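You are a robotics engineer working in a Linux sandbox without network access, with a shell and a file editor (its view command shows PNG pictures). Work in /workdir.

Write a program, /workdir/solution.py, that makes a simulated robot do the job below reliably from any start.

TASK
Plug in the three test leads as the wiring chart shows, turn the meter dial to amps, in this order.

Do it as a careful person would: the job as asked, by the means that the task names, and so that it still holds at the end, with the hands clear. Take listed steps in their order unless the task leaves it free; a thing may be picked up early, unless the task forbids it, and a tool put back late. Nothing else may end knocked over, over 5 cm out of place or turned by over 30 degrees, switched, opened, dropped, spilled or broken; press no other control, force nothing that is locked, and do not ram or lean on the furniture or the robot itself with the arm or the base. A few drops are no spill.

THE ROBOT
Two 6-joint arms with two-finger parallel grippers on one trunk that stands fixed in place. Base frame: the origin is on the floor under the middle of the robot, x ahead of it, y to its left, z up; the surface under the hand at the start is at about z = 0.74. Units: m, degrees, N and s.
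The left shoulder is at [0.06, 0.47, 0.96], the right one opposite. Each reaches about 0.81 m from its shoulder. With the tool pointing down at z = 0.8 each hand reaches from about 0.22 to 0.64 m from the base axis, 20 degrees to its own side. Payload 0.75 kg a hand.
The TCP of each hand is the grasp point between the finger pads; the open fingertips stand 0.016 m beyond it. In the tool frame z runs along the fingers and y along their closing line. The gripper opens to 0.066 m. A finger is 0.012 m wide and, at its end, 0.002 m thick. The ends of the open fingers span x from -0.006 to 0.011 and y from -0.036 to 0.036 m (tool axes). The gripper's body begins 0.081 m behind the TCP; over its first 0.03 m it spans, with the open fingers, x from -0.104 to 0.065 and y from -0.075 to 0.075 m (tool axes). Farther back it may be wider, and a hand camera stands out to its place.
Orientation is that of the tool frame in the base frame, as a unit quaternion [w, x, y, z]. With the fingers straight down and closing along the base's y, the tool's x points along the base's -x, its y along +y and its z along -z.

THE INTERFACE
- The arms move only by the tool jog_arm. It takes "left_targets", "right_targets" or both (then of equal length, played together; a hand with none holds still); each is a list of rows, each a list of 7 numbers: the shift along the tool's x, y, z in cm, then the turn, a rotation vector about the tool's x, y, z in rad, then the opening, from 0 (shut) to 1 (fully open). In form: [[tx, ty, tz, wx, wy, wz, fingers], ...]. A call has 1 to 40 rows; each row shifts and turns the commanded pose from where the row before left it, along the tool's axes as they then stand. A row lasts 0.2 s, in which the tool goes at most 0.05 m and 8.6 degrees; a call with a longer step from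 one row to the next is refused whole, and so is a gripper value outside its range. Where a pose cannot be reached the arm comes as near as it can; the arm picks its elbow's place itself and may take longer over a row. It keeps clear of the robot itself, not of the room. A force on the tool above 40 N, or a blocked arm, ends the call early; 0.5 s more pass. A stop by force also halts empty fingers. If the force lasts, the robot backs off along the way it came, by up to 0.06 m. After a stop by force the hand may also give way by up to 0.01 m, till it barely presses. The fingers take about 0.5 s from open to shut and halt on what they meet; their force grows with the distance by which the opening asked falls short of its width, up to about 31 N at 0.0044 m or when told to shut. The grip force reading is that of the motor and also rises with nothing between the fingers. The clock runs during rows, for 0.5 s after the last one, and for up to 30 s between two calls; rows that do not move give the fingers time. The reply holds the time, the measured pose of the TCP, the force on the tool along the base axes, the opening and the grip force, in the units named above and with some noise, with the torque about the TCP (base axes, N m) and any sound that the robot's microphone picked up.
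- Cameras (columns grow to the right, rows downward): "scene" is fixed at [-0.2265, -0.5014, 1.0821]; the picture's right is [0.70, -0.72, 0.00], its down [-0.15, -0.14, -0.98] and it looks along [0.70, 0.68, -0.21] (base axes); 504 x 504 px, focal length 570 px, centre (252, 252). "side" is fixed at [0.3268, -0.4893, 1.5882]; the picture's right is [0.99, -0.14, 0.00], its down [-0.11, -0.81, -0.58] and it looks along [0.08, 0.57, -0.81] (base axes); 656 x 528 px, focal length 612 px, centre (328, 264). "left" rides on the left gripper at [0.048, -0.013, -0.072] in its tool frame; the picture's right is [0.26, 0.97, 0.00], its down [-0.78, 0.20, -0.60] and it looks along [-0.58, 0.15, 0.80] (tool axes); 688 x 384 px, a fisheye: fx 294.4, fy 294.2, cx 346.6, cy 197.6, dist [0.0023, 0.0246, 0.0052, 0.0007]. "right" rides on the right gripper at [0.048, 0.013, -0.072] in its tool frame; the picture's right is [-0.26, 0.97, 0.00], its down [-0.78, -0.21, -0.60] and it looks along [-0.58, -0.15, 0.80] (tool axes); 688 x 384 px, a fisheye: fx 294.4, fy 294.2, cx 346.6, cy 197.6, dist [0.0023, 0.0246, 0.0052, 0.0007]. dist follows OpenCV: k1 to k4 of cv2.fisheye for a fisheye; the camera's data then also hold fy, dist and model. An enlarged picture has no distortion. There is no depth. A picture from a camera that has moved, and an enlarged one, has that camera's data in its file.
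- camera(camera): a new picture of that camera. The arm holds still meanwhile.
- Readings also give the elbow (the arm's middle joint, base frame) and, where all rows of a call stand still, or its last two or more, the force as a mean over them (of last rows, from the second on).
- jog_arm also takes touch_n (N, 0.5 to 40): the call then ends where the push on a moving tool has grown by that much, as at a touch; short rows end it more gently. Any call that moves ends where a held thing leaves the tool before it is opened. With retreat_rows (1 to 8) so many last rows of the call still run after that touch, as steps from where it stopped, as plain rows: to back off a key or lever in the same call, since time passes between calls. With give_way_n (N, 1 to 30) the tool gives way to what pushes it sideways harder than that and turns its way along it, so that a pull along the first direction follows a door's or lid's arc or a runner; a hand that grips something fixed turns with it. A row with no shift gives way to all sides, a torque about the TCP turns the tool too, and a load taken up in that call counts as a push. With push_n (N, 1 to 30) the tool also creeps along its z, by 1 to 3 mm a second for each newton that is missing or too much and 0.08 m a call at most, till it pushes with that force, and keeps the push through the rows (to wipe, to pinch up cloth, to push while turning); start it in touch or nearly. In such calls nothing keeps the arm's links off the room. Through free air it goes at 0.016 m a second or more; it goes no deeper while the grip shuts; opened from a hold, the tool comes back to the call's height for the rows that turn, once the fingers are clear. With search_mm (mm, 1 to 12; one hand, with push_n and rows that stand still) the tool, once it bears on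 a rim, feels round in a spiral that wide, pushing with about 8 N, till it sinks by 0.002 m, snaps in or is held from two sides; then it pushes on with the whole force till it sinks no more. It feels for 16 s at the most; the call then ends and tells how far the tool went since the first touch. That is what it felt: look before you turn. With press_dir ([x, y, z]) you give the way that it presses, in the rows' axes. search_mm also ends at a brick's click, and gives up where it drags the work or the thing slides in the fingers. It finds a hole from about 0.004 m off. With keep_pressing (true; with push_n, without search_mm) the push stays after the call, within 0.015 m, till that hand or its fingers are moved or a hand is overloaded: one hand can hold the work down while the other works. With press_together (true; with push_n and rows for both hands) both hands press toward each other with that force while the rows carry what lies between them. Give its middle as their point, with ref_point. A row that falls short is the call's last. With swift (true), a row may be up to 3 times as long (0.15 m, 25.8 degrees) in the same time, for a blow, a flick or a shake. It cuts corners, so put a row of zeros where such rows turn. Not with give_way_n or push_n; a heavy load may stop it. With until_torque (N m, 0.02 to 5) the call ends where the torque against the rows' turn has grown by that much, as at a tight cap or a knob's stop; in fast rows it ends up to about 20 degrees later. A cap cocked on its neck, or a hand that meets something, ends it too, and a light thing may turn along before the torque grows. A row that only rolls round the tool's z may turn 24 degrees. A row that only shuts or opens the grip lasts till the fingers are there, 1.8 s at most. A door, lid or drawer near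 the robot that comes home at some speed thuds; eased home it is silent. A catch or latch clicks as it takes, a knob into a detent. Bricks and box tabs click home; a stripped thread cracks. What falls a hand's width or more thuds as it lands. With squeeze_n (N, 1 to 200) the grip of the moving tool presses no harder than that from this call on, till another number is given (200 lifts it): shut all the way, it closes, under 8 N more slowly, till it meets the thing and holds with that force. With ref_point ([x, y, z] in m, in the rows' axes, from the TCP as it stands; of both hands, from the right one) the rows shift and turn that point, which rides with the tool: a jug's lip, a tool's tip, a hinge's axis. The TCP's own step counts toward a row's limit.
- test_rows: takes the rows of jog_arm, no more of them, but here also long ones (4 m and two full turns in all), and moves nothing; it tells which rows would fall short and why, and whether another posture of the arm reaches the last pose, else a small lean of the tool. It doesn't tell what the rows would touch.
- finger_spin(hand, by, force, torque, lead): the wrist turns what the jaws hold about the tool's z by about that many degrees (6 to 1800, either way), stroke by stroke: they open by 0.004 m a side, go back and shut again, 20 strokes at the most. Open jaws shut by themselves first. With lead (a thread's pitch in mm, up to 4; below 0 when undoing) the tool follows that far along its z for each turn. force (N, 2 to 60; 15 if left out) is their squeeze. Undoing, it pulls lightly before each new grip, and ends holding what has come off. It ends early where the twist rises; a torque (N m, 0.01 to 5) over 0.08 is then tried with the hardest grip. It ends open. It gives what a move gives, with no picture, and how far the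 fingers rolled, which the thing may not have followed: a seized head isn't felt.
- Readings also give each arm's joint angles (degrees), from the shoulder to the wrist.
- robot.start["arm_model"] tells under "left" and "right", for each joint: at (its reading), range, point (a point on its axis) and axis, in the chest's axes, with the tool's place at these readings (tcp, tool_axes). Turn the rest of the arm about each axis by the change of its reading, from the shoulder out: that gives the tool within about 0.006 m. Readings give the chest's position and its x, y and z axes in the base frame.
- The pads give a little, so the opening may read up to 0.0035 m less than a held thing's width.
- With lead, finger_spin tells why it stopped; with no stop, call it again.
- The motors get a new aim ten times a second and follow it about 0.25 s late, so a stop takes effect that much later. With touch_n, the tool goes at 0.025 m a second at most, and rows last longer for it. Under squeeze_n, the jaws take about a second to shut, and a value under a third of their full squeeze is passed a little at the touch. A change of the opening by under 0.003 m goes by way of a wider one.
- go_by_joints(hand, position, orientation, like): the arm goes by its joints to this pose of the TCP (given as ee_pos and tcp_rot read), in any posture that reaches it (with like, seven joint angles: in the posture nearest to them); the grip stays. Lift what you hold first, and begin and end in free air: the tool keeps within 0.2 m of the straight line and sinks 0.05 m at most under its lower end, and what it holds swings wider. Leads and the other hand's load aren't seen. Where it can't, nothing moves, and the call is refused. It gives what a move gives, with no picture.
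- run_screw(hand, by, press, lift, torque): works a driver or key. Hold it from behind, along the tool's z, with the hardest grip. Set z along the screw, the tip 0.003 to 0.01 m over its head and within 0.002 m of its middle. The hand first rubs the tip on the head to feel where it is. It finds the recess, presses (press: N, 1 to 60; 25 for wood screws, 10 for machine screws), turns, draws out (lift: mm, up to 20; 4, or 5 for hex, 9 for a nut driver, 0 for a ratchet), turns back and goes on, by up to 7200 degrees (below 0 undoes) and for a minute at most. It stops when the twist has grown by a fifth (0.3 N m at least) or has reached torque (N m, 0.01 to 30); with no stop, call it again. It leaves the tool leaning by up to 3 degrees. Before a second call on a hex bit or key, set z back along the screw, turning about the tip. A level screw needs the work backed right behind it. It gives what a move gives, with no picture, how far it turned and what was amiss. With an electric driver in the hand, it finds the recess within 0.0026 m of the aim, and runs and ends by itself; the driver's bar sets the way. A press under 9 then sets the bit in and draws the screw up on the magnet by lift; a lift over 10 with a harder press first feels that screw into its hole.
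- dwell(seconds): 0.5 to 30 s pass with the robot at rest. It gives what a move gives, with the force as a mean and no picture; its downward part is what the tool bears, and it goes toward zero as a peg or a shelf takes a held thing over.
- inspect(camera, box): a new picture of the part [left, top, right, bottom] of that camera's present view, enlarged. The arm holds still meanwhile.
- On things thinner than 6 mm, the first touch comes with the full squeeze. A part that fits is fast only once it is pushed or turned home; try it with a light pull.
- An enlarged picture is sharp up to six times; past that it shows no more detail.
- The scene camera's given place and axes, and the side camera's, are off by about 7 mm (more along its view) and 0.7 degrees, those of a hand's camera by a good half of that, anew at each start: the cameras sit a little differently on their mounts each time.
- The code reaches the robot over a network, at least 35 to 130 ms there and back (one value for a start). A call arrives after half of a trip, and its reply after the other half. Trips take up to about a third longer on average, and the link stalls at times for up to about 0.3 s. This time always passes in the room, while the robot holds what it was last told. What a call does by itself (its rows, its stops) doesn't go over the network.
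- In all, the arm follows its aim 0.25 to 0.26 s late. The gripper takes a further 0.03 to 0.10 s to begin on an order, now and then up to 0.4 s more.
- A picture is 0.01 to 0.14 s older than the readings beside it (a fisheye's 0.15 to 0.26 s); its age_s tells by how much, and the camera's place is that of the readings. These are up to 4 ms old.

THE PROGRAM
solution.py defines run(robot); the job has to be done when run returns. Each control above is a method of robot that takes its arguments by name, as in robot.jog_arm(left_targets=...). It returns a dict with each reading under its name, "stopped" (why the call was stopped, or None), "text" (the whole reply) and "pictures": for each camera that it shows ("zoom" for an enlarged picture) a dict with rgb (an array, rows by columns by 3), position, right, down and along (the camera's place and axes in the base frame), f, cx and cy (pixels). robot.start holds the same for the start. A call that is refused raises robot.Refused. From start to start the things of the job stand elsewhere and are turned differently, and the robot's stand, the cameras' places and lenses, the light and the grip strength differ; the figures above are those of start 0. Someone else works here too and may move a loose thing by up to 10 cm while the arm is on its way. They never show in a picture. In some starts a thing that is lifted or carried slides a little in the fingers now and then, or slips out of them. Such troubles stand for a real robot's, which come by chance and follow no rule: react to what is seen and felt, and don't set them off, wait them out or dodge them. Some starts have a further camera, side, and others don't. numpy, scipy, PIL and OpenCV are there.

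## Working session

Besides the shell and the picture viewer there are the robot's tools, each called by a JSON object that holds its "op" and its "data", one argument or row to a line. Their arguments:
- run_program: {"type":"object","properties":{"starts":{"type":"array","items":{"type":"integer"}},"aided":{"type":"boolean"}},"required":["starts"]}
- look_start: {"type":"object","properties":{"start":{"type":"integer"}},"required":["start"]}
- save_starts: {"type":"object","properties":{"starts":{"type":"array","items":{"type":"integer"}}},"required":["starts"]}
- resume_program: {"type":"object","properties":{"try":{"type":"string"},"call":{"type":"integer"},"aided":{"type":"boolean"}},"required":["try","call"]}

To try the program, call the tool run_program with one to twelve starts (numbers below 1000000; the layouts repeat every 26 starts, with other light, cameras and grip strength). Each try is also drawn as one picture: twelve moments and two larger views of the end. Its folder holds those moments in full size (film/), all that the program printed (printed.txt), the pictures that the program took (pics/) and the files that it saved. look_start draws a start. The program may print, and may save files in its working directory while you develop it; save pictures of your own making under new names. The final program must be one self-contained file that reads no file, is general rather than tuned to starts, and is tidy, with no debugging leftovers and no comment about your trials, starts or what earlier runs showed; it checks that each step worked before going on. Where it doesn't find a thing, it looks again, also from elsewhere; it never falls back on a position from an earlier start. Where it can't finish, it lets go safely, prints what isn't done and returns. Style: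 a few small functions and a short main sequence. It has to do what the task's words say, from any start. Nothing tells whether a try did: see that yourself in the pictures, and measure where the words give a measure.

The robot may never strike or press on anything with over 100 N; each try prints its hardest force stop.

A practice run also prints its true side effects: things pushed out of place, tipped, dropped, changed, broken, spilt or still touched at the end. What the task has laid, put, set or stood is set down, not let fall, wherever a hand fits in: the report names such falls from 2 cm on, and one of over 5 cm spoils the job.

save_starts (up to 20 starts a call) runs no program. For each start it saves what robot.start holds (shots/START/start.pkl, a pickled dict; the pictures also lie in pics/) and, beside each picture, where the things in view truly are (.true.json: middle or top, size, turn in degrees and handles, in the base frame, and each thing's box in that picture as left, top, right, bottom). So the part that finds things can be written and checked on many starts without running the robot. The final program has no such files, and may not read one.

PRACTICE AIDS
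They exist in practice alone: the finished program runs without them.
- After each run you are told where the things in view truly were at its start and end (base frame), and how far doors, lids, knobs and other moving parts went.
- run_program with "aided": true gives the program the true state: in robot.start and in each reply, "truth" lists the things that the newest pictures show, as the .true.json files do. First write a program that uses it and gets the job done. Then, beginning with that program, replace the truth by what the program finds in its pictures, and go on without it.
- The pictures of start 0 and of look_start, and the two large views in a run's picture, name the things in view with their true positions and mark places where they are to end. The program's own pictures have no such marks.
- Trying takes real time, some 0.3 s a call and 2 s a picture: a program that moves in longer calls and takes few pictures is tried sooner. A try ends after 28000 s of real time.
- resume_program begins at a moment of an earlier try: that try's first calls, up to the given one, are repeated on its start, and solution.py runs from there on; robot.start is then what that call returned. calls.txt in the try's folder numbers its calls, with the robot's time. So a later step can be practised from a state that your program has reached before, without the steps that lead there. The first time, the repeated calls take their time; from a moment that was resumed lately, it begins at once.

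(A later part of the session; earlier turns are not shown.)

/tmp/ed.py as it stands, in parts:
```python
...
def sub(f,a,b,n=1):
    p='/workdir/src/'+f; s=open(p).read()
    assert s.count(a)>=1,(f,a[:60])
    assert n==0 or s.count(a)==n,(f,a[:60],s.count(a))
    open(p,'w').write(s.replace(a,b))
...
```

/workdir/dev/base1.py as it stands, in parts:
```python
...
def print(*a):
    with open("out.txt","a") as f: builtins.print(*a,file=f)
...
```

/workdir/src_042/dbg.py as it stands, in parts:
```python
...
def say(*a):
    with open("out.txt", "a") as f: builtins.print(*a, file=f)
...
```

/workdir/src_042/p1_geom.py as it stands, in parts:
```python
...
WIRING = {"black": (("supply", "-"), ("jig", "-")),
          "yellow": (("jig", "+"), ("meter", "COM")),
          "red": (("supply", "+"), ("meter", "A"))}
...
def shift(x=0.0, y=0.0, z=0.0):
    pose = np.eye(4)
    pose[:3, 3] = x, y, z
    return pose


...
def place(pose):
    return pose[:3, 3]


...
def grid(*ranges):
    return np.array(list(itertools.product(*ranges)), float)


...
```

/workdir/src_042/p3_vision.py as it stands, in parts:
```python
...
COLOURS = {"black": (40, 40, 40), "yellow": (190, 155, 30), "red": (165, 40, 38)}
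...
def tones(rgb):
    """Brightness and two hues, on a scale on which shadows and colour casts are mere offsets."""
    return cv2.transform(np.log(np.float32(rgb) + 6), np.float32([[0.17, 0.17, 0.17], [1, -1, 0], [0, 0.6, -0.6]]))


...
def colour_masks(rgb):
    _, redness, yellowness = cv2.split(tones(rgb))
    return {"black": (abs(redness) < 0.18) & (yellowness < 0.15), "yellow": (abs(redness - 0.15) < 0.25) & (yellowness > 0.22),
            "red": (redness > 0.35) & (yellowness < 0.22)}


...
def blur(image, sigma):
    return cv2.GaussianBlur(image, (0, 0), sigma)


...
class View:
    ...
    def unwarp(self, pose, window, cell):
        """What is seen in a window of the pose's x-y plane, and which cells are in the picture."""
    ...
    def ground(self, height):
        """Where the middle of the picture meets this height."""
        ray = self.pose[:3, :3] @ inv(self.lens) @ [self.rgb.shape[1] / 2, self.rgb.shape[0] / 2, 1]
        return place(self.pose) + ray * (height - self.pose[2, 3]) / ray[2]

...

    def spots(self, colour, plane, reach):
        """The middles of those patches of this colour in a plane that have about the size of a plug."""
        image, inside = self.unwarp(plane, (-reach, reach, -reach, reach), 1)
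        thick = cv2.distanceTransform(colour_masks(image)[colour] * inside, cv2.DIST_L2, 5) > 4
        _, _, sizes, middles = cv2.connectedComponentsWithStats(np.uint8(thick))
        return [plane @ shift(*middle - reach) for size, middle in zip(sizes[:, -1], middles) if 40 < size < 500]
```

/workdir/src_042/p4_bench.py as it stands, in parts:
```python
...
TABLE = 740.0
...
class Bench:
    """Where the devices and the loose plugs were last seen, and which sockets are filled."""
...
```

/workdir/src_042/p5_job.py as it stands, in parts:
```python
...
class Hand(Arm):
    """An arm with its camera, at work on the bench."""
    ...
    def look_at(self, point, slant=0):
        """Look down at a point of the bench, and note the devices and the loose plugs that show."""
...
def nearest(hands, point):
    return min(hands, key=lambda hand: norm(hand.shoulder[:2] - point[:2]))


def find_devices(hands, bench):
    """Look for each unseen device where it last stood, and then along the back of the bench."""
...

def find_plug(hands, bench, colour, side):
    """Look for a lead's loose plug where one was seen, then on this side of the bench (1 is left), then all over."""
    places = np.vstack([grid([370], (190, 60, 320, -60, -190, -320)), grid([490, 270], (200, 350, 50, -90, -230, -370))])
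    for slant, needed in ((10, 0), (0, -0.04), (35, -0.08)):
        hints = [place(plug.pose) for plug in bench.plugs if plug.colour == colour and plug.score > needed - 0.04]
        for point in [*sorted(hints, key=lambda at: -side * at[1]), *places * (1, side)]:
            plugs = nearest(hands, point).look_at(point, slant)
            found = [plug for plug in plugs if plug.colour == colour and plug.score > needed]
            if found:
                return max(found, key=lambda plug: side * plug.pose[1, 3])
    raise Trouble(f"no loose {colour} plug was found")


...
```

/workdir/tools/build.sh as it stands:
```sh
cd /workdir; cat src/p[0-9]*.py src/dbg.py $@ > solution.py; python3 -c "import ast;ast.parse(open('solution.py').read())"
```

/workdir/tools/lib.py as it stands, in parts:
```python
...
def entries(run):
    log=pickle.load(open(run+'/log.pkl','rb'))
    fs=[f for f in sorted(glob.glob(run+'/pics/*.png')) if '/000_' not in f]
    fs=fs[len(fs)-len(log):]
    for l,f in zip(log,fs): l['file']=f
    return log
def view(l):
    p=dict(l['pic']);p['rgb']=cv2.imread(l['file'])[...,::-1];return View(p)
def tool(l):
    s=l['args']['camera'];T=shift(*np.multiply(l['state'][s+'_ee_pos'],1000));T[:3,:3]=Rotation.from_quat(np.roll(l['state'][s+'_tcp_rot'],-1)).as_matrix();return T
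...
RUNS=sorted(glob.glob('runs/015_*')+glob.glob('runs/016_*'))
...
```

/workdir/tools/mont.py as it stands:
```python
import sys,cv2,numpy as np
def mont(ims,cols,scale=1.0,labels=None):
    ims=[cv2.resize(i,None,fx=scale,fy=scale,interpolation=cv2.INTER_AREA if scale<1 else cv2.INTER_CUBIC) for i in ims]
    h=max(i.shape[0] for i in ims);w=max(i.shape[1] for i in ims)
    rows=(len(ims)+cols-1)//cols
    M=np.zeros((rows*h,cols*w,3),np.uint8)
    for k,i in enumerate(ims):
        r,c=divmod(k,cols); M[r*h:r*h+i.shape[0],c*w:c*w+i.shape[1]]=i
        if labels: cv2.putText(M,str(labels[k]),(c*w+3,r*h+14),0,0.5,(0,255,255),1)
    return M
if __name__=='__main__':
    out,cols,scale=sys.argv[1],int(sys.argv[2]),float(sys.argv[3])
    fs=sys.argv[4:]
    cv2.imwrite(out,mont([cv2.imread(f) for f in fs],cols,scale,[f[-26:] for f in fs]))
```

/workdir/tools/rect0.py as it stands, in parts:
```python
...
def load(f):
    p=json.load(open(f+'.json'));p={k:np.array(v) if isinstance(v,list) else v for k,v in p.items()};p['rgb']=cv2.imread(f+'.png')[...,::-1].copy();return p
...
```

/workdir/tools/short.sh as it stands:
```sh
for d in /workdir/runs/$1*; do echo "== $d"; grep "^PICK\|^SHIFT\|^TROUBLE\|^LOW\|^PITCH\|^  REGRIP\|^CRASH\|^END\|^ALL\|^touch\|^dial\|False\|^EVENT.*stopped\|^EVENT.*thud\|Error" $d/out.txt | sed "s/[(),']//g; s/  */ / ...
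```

View /workdir/v/o1.png

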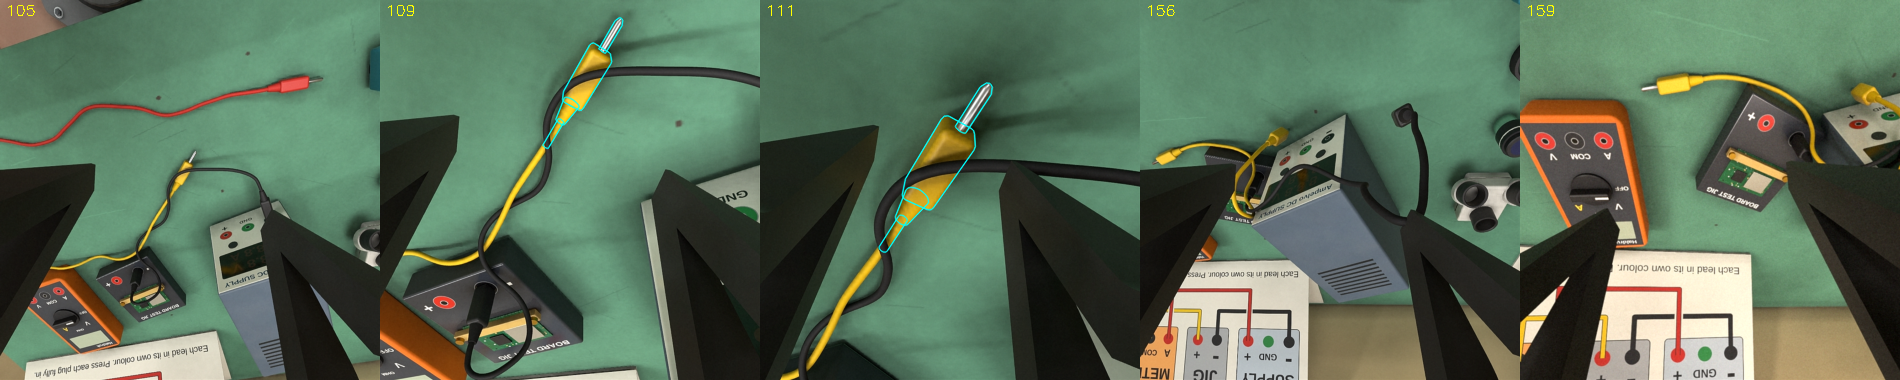

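```bash
cd /workdir && cat > tools/t18.py <<'EOF'
import sys; sys.argv=sys.argv[:1]
from lib import *
def layout(s):
    T=[]
    for d in glob.glob('shots/*'):
        if int(d.split('/')[1])%26==s:
            for f in glob.glob(d+'/pics/*.true.json'):
                X=json.load(open(f)); T+=X if isinstance(X,list) else X.get('things',X)
    return T
for n in range(26):
    T=layout(n); L={}
    for c in WIRING:
        t=next(t for t in T if t['name']==c+' test lead'); L[c]=(np.array(sorted(t['corners'],key=lambda p:p[1]))*1000,t['centre'][2])
    o=[]
    for a,b in itertools.combinations(WIRING,2):
        A,B=L[a][0],L[b][0]; ys=np.linspace(max(A[0,1],B[0,1]),min(A[-1,1],B[-1,1]),2)
        d=np.interp(ys,A[:,1],A[:,0])-np.interp(ys,B[:,1],B[:,0])
        if d.min()<5: o.append(f"{a}-{b} {d.round()} z {L[a][1]} {L[b][1]}")
    if o: print(n,o)
EOF
python3 tools/t18.py
```

```text
2 ['black-yellow [ -0. -69.] z 0.743 0.743']
5 ['black-yellow [-42. -48.] z 0.743 0.743']
7 ['black-yellow [-40.  30.] z 0.744 0.743']
9 ['yellow-red [-30.  55.] z 0.744 0.743']
14 ['yellow-red [-45.  31.] z 0.745 0.743']
18 ['black-yellow [-58. 114.] z 0.743 0.744']
24 ['black-yellow [-44.  32.] z 0.743 0.744']
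25 ['yellow-red [  0. -39.] z 0.743 0.743']
```

```bash
cd /workdir && echo 'WIRING = {c: WIRING[c] for c in ("yellow", "black", "red")}' > /tmp/order.py && sh tools/build.sh /tmp/order.py; for s in 036_start83 036_start96; do sh tools/short.sh $s | grep -v "^dial\|^PITCH\|ALL DONE" | cut -c1-90; done
```

```text
== /workdir/runs/036_start83
SHIFT black 423 73 743|94 left to 411 126 756|-130 [ -4. 0. 165.]
PICK black 416 129 741|60 left for supply - [ 40. 0. -12.]
PICK black 408 -152 721|-75 right for jig - [26. 0. 0.]
touch [-2.2 0.7 -1.4]
touch [ 1.7 -2.4 -0.8]
LOW socket 0.12278149406913777
PICK yellow 473 66 745|93 right for jig + [ 40. 0. -12.]
PICK yellow 486 -296 746|-78 right for meter COM [26. 0. 0.]
LOW socket 0.3227783020824846
PICK red 310 250 745|90 left for supply + [40. 0. 0.]
PICK red 323 -248 741|-87 right for meter A [40. 0. 0.]
END t 516.9 rt 702
== /workdir/runs/036_start96
PICK black 478 252 744|76 left for supply - [40. 0. 0.]
PICK black 362 -159 741|-106 right for jig - [33. 0. 12.]
SHIFT yellow 354 245 747|127 left to 291 115 757|97 [7. 0. 0.]
PICK yellow 271 125 744|122 right for jig + [ 40. 0. -12.]
touch [ 0.2 0.2 -2.6]
touch [ 1.4 -0.4 -3.9]
touch [ 1.6 0.4 -3.9]
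touch [-0.5 -0.3 -0.3]
touch [ 0.2 -1.4 -1.7]
PICK yellow 480 -125 747|-110 right for meter COM [26. 14. 24.]
PICK red 236 333 746|93 left for supply + [40. 14. 24.]
PICK red 262 -164 742|-92 right for meter A [ 40. 0. -24.]
END t 556.6 rt 792
```

{"op": "run_program", "data": {
  "starts": [154,148,132,135]
}}

```text
start 154: the program ran to its end; ended at 444 s after 280 calls; force stops 0; side effects: none; picture: runs/043_start154/film.png
truly, at the start (base frame, m): red test lead middle [0.326, -0.006, 0.743]; red banana plug middle [0.348, 0.254, 0.746], turned -89.0 degrees; red banana plug middle [0.304, -0.268, 0.746], turned -111.0 degrees; yellow test lead middle [0.448, -0.062, 0.744]; yellow banana plug middle [0.403, 0.129, 0.746], turned -164.0 degrees; yellow banana plug middle [0.495, -0.254, 0.746], turned -29.0 degrees; black test lead middle [0.438, -0.001, 0.743]; black banana plug middle [0.443, 0.216, 0.746], turned -76.0 degrees; black banana plug middle [0.434, -0.218, 0.746], turned -111.0 degrees; meter dial middle [0.596, -0.139, 0.782], turned to 0.0 degrees (shut 0.0, open 135.0); orange multimeter middle [0.608, -0.137, 0.758], turned -82.0 degrees; test jig middle [0.582, 0.0, 0.759], turned -76.0 degrees; bench supply middle [0.58, 0.195, 0.81], turned -80.0 degrees; teal microscope camera middle [0.353, 0.348, 0.759], turned -84.0 degrees
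truly, at the end (base frame, m): red test lead middle [0.463, 0.012, 0.777]; red banana plug middle [0.483, 0.147, 0.782], turned -54.0 degrees; red banana plug middle [0.537, -0.119, 0.79], turned 157.0 degrees; yellow test lead middle [0.576, -0.088, 0.885]; yellow banana plug middle [0.546, -0.029, 0.782], turned 4.0 degrees; yellow banana plug middle [0.541, -0.145, 0.789], turned 177.0 degrees; black test lead middle [0.462, 0.103, 0.782]; black banana plug middle [0.472, 0.207, 0.782], turned 98.0 degrees; black banana plug middle [0.537, 0.01, 0.781], turned -167.0 degrees; meter dial middle [0.596, -0.138, 0.782], turned to 134.2 degrees (shut 0.0, open 135.0); teal microscope camera middle [0.353, 0.348, 0.759], turned -84.0 degrees; red column knob middle [0.353, 0.417, 0.748], turned -90.0 degrees; short spacer middle [0.353, 0.486, 0.751], turned -97.0 degrees; long spacer middle [0.353, 0.556, 0.76], turned -85.0 degrees; rubber eye cup middle [0.422, 0.372, 0.747], turned -90.0 degrees; rubber eye cup middle [0.422, 0.442, 0.747], turned -90.0 degrees
truly, parts that move: meter dial turns from 0 (shut) to 135 (open) degrees: 0 at the start, 0 to 135 on the way, 134.2 at the end
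All three leads are plugged in, and the dial points at amps.

start 148: the program ran to its end; ended at 520 s after 338 calls; force stops 0; side effects: none; picture: runs/043_start148/film.png
truly, at the start (base frame, m): red test lead middle [0.26, 0.068, 0.743]; red banana plug middle [0.254, 0.329, 0.746], turned -83.0 degrees; red banana plug middle [0.265, -0.194, 0.746], turned -105.0 degrees; yellow test lead middle [0.391, 0.06, 0.744]; yellow banana plug middle [0.347, 0.252, 0.746], turned -133.0 degrees; yellow banana plug middle [0.441, -0.131, 0.746], turned -9.0 degrees; black test lead middle [0.416, 0.037, 0.743]; black banana plug middle [0.477, 0.245, 0.746], turned -89.0 degrees; black banana plug middle [0.357, -0.172, 0.746], turned -127.0 degrees; meter dial middle [0.554, -0.189, 0.782], turned to 0.0 degrees (shut 0.0, open 135.0); orange multimeter middle [0.566, -0.189, 0.758], turned -92.0 degrees; test jig middle [0.581, -0.049, 0.759], turned -112.0 degrees; teal microscope camera middle [0.303, 0.348, 0.759], turned -84.0 degrees; rubber eye cup middle [0.372, 0.372, 0.747], turned -90.0 degrees; eyepiece middle [0.438, 0.372, 0.764], turned -90.0 degrees
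truly, at the end (base frame, m): red test lead middle [0.497, -0.017, 0.789]; red banana plug middle [0.574, 0.131, 0.782], turned -79.0 degrees; red banana plug middle [0.5, -0.159, 0.789], turned 158.0 degrees; yellow test lead middle [0.534, -0.104, 0.888]; yellow banana plug middle [0.535, -0.051, 0.781], turned 88.0 degrees; yellow banana plug middle [0.499, -0.185, 0.79], turned 177.0 degrees; black test lead middle [0.532, 0.079, 0.781]; black banana plug middle [0.564, 0.19, 0.782], turned 83.0 degrees; black banana plug middle [0.55, -0.014, 0.782], turned 157.0 degrees; meter dial middle [0.555, -0.187, 0.782], turned to 134.6 degrees (shut 0.0, open 135.0); teal microscope camera middle [0.302, 0.352, 0.759], turned -75.0 degrees; red column knob middle [0.303, 0.417, 0.748], turned -90.0 degrees; short spacer middle [0.303, 0.486, 0.751], turned -97.0 degrees; rubber eye cup middle [0.372, 0.372, 0.747], turned -90.0 degrees; rubber eye cup middle [0.372, 0.442, 0.747], turned -90.0 degrees; long spacer middle [0.303, 0.556, 0.76], turned -85.0 degrees
truly, parts that move: meter dial turns from 0 (shut) to 135 (open) degrees: 0 at the start, 0 to 135 on the way, 134.6 at the end
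All three leads are plugged in, and the dial points at amps.

start 132: the program ran to its end; ended at 441 s after 298 calls; force stops 0; side effects: none; picture: runs/043_start132/film.png
truly, at the start (base frame, m): red test lead middle [0.229, 0.015, 0.743]; red banana plug middle [0.223, 0.277, 0.746], turned -83.0 degrees; red banana plug middle [0.234, -0.247, 0.746], turned -105.0 degrees; yellow test lead middle [0.37, 0.143, 0.743]; yellow banana plug middle [0.383, 0.34, 0.746], turned -75.0 degrees; yellow banana plug middle [0.359, -0.053, 0.746], turned -155.0 degrees; black test lead middle [0.368, -0.02, 0.743]; black banana plug middle [0.294, 0.185, 0.746], turned -153.0 degrees; black banana plug middle [0.423, -0.23, 0.746], turned 24.0 degrees; meter dial middle [0.521, -0.107, 0.782], turned to 0.0 degrees (shut 0.0, open 135.0); orange multimeter middle [0.533, -0.107, 0.758], turned -91.0 degrees; test jig middle [0.597, 0.026, 0.759], turned -77.0 degrees
truly, at the end (base frame, m): red test lead middle [0.487, 0.03, 0.792]; red banana plug middle [0.577, 0.178, 0.782], turned 67.0 degrees; red banana plug middle [0.47, -0.072, 0.79], turned 156.0 degrees; yellow test lead middle [0.508, -0.018, 0.793]; yellow banana plug middle [0.56, -0.002, 0.782], turned 69.0 degrees; yellow banana plug middle [0.468, -0.098, 0.789], turned 176.0 degrees; black test lead middle [0.511, 0.084, 0.773]; black banana plug middle [0.55, 0.232, 0.782], turned -47.0 degrees; black banana plug middle [0.552, 0.036, 0.781], turned -152.0 degrees; meter dial middle [0.524, -0.101, 0.782], turned to 135.0 degrees (shut 0.0, open 135.0); teal microscope camera middle [0.303, 0.398, 0.759], turned -84.0 degrees; red column knob middle [0.303,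 0.467, 0.748], turned -90.0 degrees; rubber eye cup middle [0.372, 0.422, 0.747], turned -90.0 degrees; short spacer middle [0.303, 0.535, 0.751], turned -97.0 degrees; eyepiece middle [0.438, 0.422, 0.764], turned -90.0 degrees; rubber eye cup middle [0.372, 0.492, 0.747], turned -90.0 degrees
truly, parts that move: meter dial turns from 0 (shut) to 135 (open) degrees: 0 at the start, 0 to 135 on the way, 135 at the end
All three leads are plugged in, and the dial points at amps.

start 135: the program ran to its end; ended at 525 s after 333 calls; force stops 0; side effects: none; picture: runs/043_start135/film.png
truly, at the start (base frame, m): red test lead middle [0.305, 0.002, 0.743]; red banana plug middle [0.305, 0.263, 0.746], turned -85.0 degrees; red banana plug middle [0.304, -0.261, 0.746], turned -106.0 degrees; yellow test lead middle [0.475, -0.123, 0.743]; yellow banana plug middle [0.474, 0.075, 0.746], turned 19.0 degrees; yellow banana plug middle [0.493, -0.318, 0.746], turned 150.0 degrees; black test lead middle [0.439, -0.135, 0.743]; black banana plug middle [0.425, 0.082, 0.746], turned -73.0 degrees; black banana plug middle [0.454, -0.351, 0.746], turned -108.0 degrees; meter dial middle [0.557, -0.192, 0.782], turned to 0.0 degrees (shut 0.0, open 135.0); bench supply middle [0.619, 0.101, 0.81], turned -116.0 degrees; teal microscope camera middle [0.353, 0.298, 0.759], turned -84.0 degrees; test jig middle [0.63, -0.052, 0.759], turned -88.0 degrees; orange multimeter middle [0.569, -0.192, 0.758], turned -90.0 degrees; rubber eye cup middle [0.422, 0.322, 0.747], turned -90.0 degrees; eyepiece middle [0.488, 0.322, 0.764], turned -90.0 degrees
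truly, at the end (base frame, m): red test lead middle [0.462, -0.002, 0.78]; red banana plug middle [0.512, 0.12, 0.782], turned 63.0 degrees; red banana plug middle [0.502, -0.164, 0.789], turned 150.0 degrees; yellow test lead middle [0.596, -0.155, 0.836]; yellow banana plug middle [0.589, -0.073, 0.781], turned 5.0 degrees; yellow banana plug middle [0.502, -0.19, 0.789], turned 179.0 degrees; black test lead middle [0.519, 0.084, 0.781]; black banana plug middle [0.539, 0.173, 0.782], turned 64.0 degrees; black banana plug middle [0.587, -0.033, 0.781], turned -162.0 degrees; meter dial middle [0.558, -0.19, 0.782], turned to 134.9 degrees (shut 0.0, open 135.0); short spacer middle [0.353, 0.435, 0.751], turned -97.0 degrees; red column knob middle [0.353, 0.367, 0.748], turned -90.0 degrees; teal microscope camera middle [0.353, 0.298, 0.759], turned -84.0 degrees; long spacer middle [0.353, 0.505, 0.76], turned -85.0 degrees; camera adapter middle [0.422, 0.472, 0.761], turned -90.0 degrees; rubber eye cup middle [0.422, 0.392, 0.747], turned -90.0 degrees
truly, parts that move: meter dial turns from 0 (shut) to 135 (open) degrees: 0 at the start, 0 to 135 on the way, 134.9 at the end
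All three leads are plugged in, and the dial points at amps.
```

```bash
cd /workdir && sh tools/short.sh 043 | grep -v "^dial\|^PITCH\|ALL DONE" | cut -c1-90
```

```text
== /workdir/runs/043_start132
PICK yellow 376 -82 745|-91 right for meter COM [33. 14. 24. 0.]
PICK yellow 378 198 741|92 left for jig + [40. 0. 0. 0.]
PICK black 351 186 734|127 left for supply - [40. 0. 0. 0.]
PICK black 427 -181 740|-86 right for jig - [40. 14. 24. 0.]
PICK red 250 309 741|91 left for supply + [40. 7. 24. 0.]
PICK red 245 -226 746|-117 right for meter A [ 40. 0. -12. 0.]
END t 441.4 rt 443
== /workdir/runs/043_start135
PICK yellow 471 67 748|93 right for jig + [ 40. 0. -12. 0.]
PICK yellow 484 -288 744|-80 right for meter COM [ 26. 0. -12. 0.]
SHIFT black 430 67 740|94 left to 387 112 756|49 [ -4. -10. 0. 0.]
PICK black 393 114 737|52 left for supply - [40. 0. 0. 0.]
PICK black 413 -151 728|-76 right for jig - [26. 0. 0. 0.]
touch [ 0.8 -0.4 -1.2] on face [ 0. -0.7 0.7]
PICK red 310 249 749|90 left for supply + [40. 0. 0. 0.]
PICK red 321 -247 743|-87 right for meter A [40. 0. 0. 0.]
END t 524.8 rt 454
== /workdir/runs/043_start148
PICK yellow 442 -129 745|-75 right for meter COM [33. 0. 24. 0.]
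PICK yellow 382 112 751|116 right for jig + [ 40. 0. -24. 0.]
PICK black 481 252 739|76 left for supply - [40. 0. 0. 0.]
SHIFT black 364 -159 741|-106 right to 290 130 757|88 [29. 0. 0. 0.]
PICK black 274 158 741|91 left for jig - [40. 0. 12. 0.]
touch [-0.7 0.3 -2.8] on face [ 0. 0.1 -3.8]
PICK red 234 332 749|93 left for supply + [40. 14. 24. 0.]
PICK red 263 -162 744|-93 right for meter A [ 40. 0. -24. 0.]
END t 519.7 rt 471
== /workdir/runs/043_start154
PICK yellow 406 129 744|102 right for jig + [ 40. -7. -24. 0.]
PICK yellow 480 -211 748|-94 right for meter COM [40. 7. 24. 0.]
PICK black 446 216 742|87 left for supply - [ 40. -14. -24. 0.]
PICK black 431 -174 742|-69 right for jig - [40. 0. 0. 0.]
PICK red 350 256 745|84 left for supply + [40. 0. 0. 0.]
PICK red 310 -259 747|-90 right for meter A [40. 0. 0. 0.]
END t 443.4 rt 391
```

```bash
cd /workdir && ls -d runs/015* runs/016* | sed 's/.*start//' | tr '\n' ' '; cat > tools/t19.py <<'EOF'
from lib import *
run=RUNS[0]
for l in entries(run): print(l['n'],l.get('tag'),l['args'],place(tool(l)).round())
EOF
python3 tools/t19.py | head -12
```

```text
54 55 57 61 66 73 77 85 3 look {'camera': 'right', 'box': [196, 0, 496, 300]} [ 338. -284. 1003.]
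5 look {'camera': 'right', 'box': [196, 0, 496, 300]} [336. -85. 996.]
7 look {'camera': 'right', 'box': [196, 0, 496, 300]} [446. -59. 998.]
9 look {'camera': 'right', 'box': [196, 0, 496, 300]} [ 438. -239.  996.]
12 look {'camera': 'left', 'box': [196, 0, 496, 300]} [ 337.  286. 1000.]
14 look {'camera': 'left', 'box': [196, 0, 496, 300]} [334.  84. 997.]
16 look {'camera': 'left', 'box': [196, 0, 496, 300]} [441.  56. 997.]
18 look {'camera': 'left', 'box': [196, 0, 496, 300]} [439. 238. 994.]
21 high black {'camera': 'right', 'box': [216, 50, 476, 310]} [ 424. -218.  854.]
23 low black {'camera': 'right', 'box': [216, 50, 476, 310]} [ 418. -222.  773.]
25 high yellow {'camera': 'right', 'box': [216, 50, 476, 310]} [361. -44. 846.]
27 low yellow {'camera': 'right', 'box': [216, 50, 476, 310]} [358. -44. 773.]
```

```bash
cd /workdir && cat > /tmp/e5.py <<'EOF'
from ed import *
V='p3_vision.py'; J='p5_job.py'; B='p4_bench.py'
sub(V,'''    def spots(self''','''    def courses(self, plane, window):
        """For each lead, the x at which it runs over the mat at each y (else NaN), and how clearly it shows there."""
        image, inside = self.unwarp(plane, window, 0.5)
        bulky = blur(np.float32((tones(image)[..., 1] > -0.2) | (inside == 0)), 10) > 0.9
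        clear = cv2.distanceTransform(np.uint8(~bulky), cv2.DIST_L2, 5) > 50
        for colour, mask in colour_masks(image).items():
            strength = blur(np.float32(mask & clear), 3)
            rows = np.flatnonzero(strength.max(1) > 0.6)
            if len(rows) > 60:
                course = np.interp(range(len(mask)), rows, strength.argmax(1)[rows] / 2, np.nan, np.nan)
                gaps = np.convolve(strength.max(1) > 0.6, np.ones(81), "same") == 0
                yield colour, np.where(gaps, np.nan, course), strength.max(1)

    def spots(self''')
sub(J,'''def find_plug(hands''','''def order_leads(hands):
    """The order in which no lead gets wound round another: one that lies on top first, else the one nearer the devices."""
    votes = collections.Counter(itertools.combinations(WIRING, 2))
    for point in grid([400], (-190, -50, 90, 230)):
        hand = nearest(hands, point)
        hand.look_at(point, 10)
        courses = hand.bench.view.courses(shift(z=TABLE + 2), (200, 560, point[1] - 170, point[1] + 170))
        for (first, x, shown), (second, other_x, other_shown) in itertools.permutations(courses, 2):
            votes[first, second] += np.sum(x > other_x) + 500 * np.sum((abs(x - other_x) < 2) & (shown > other_shown + 0.4))
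    say("VOTES", dict(votes))  #D
    return max(itertools.permutations(WIRING), key=lambda order: sum(map(votes.__getitem__, itertools.combinations(order, 2))))


def find_plug(hands''')
EOF
cd /tmp && python3 e5.py; cd /workdir; cat > src/x6.py <<'EOF'
def _run(robot):
    bench = Bench()
    hands = [Hand(robot, side, bench) for side in ("left", "right")]
    hands[0].other, hands[1].other = hands[::-1]
    find_devices(hands, bench)
    print(order_leads(hands))
EOF
sh tools/build.sh src/x6.py; cat > tools/t19.py <<'EOF'
from lib import *
ims=[]
for run in sum([sorted(glob.glob('runs/'+a+'*')) for a in sys.argv[1:]],[]):
    L=[l for l in entries(run) if l.get('tag','look')=='look']
    if 'tag' not in L[0]: L=L[-4:]
    near=collections.Counter(); top=collections.defaultdict(list)
    for l in L:
        v=view(l); v.pose=l.get('pose',v.pose); y=v.ground(TABLE)[1]; W=(200,560,y-170,y+170)
        C=list(v.courses(shift(z=TABLE+2),W))
        im=np.ascontiguousarray(v.unwarp(shift(z=TABLE+2),W,1)[0][...,::-1])
        for (a,x,s),(b,ox,os_) in itertools.permutations(C,2):
            near[a[0]+b[0]]+=int(np.sum(x>ox)); m=(abs(x-ox)<2)&(s>os_+.4)
            if m.any(): top[a[0]+b[0]].append(int(m.sum())); r=np.flatnonzero(m)[0]; cv2.circle(im,(int(x[r]),int(r/2)),12,COLOURS[a][::-1],1)
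        for a,x,s in C:
            for r in np.flatnonzero(x==x)[::8]: cv2.circle(im,(int(x[r])-7,int(r/2)),1,(255,255,255) if a=='black' else COLOURS[a][::-1],-1)
        ims.append(im[:339,:359])
    print(run,int(run.split('start')[1])%26,{k:v for k,v in near.items() if v},dict(top))
ims=ims[:16]
while len(ims)%4: ims.append(0*ims[0])
cv2.imwrite('v/o.png',np.vstack([np.hstack(ims[i:i+4]) for i in range(0,len(ims),4)]))
EOF
python3 tools/t19.py 016_start85 015 016_start66 016_start7
```

```text
runs/016_start85 7 {'by': 1021, 'br': 1057, 'yb': 1092, 'yr': 903} {'by': [10, 10, 9, 15], 'yb': [2]}
runs/015_start54 2 {'br': 1159, 'rb': 5, 'by': 324, 'yb': 566, 'yr': 1015} {'yb': [7, 6], 'rb': [7]}
runs/015_start55 3 {'by': 273, 'br': 388, 'yr': 918} {}
runs/016_start66 14 {'by': 572, 'br': 681, 'yb': 190, 'yr': 567, 'rb': 252, 'ry': 428} {'yb': [5], 'yr': [10]}
runs/016_start73 21 {'by': 324, 'br': 428, 'yr': 1041} {}
runs/016_start77 25 {'br': 526, 'by': 72, 'yr': 493, 'ry': 361} {'ry': [7]}
```

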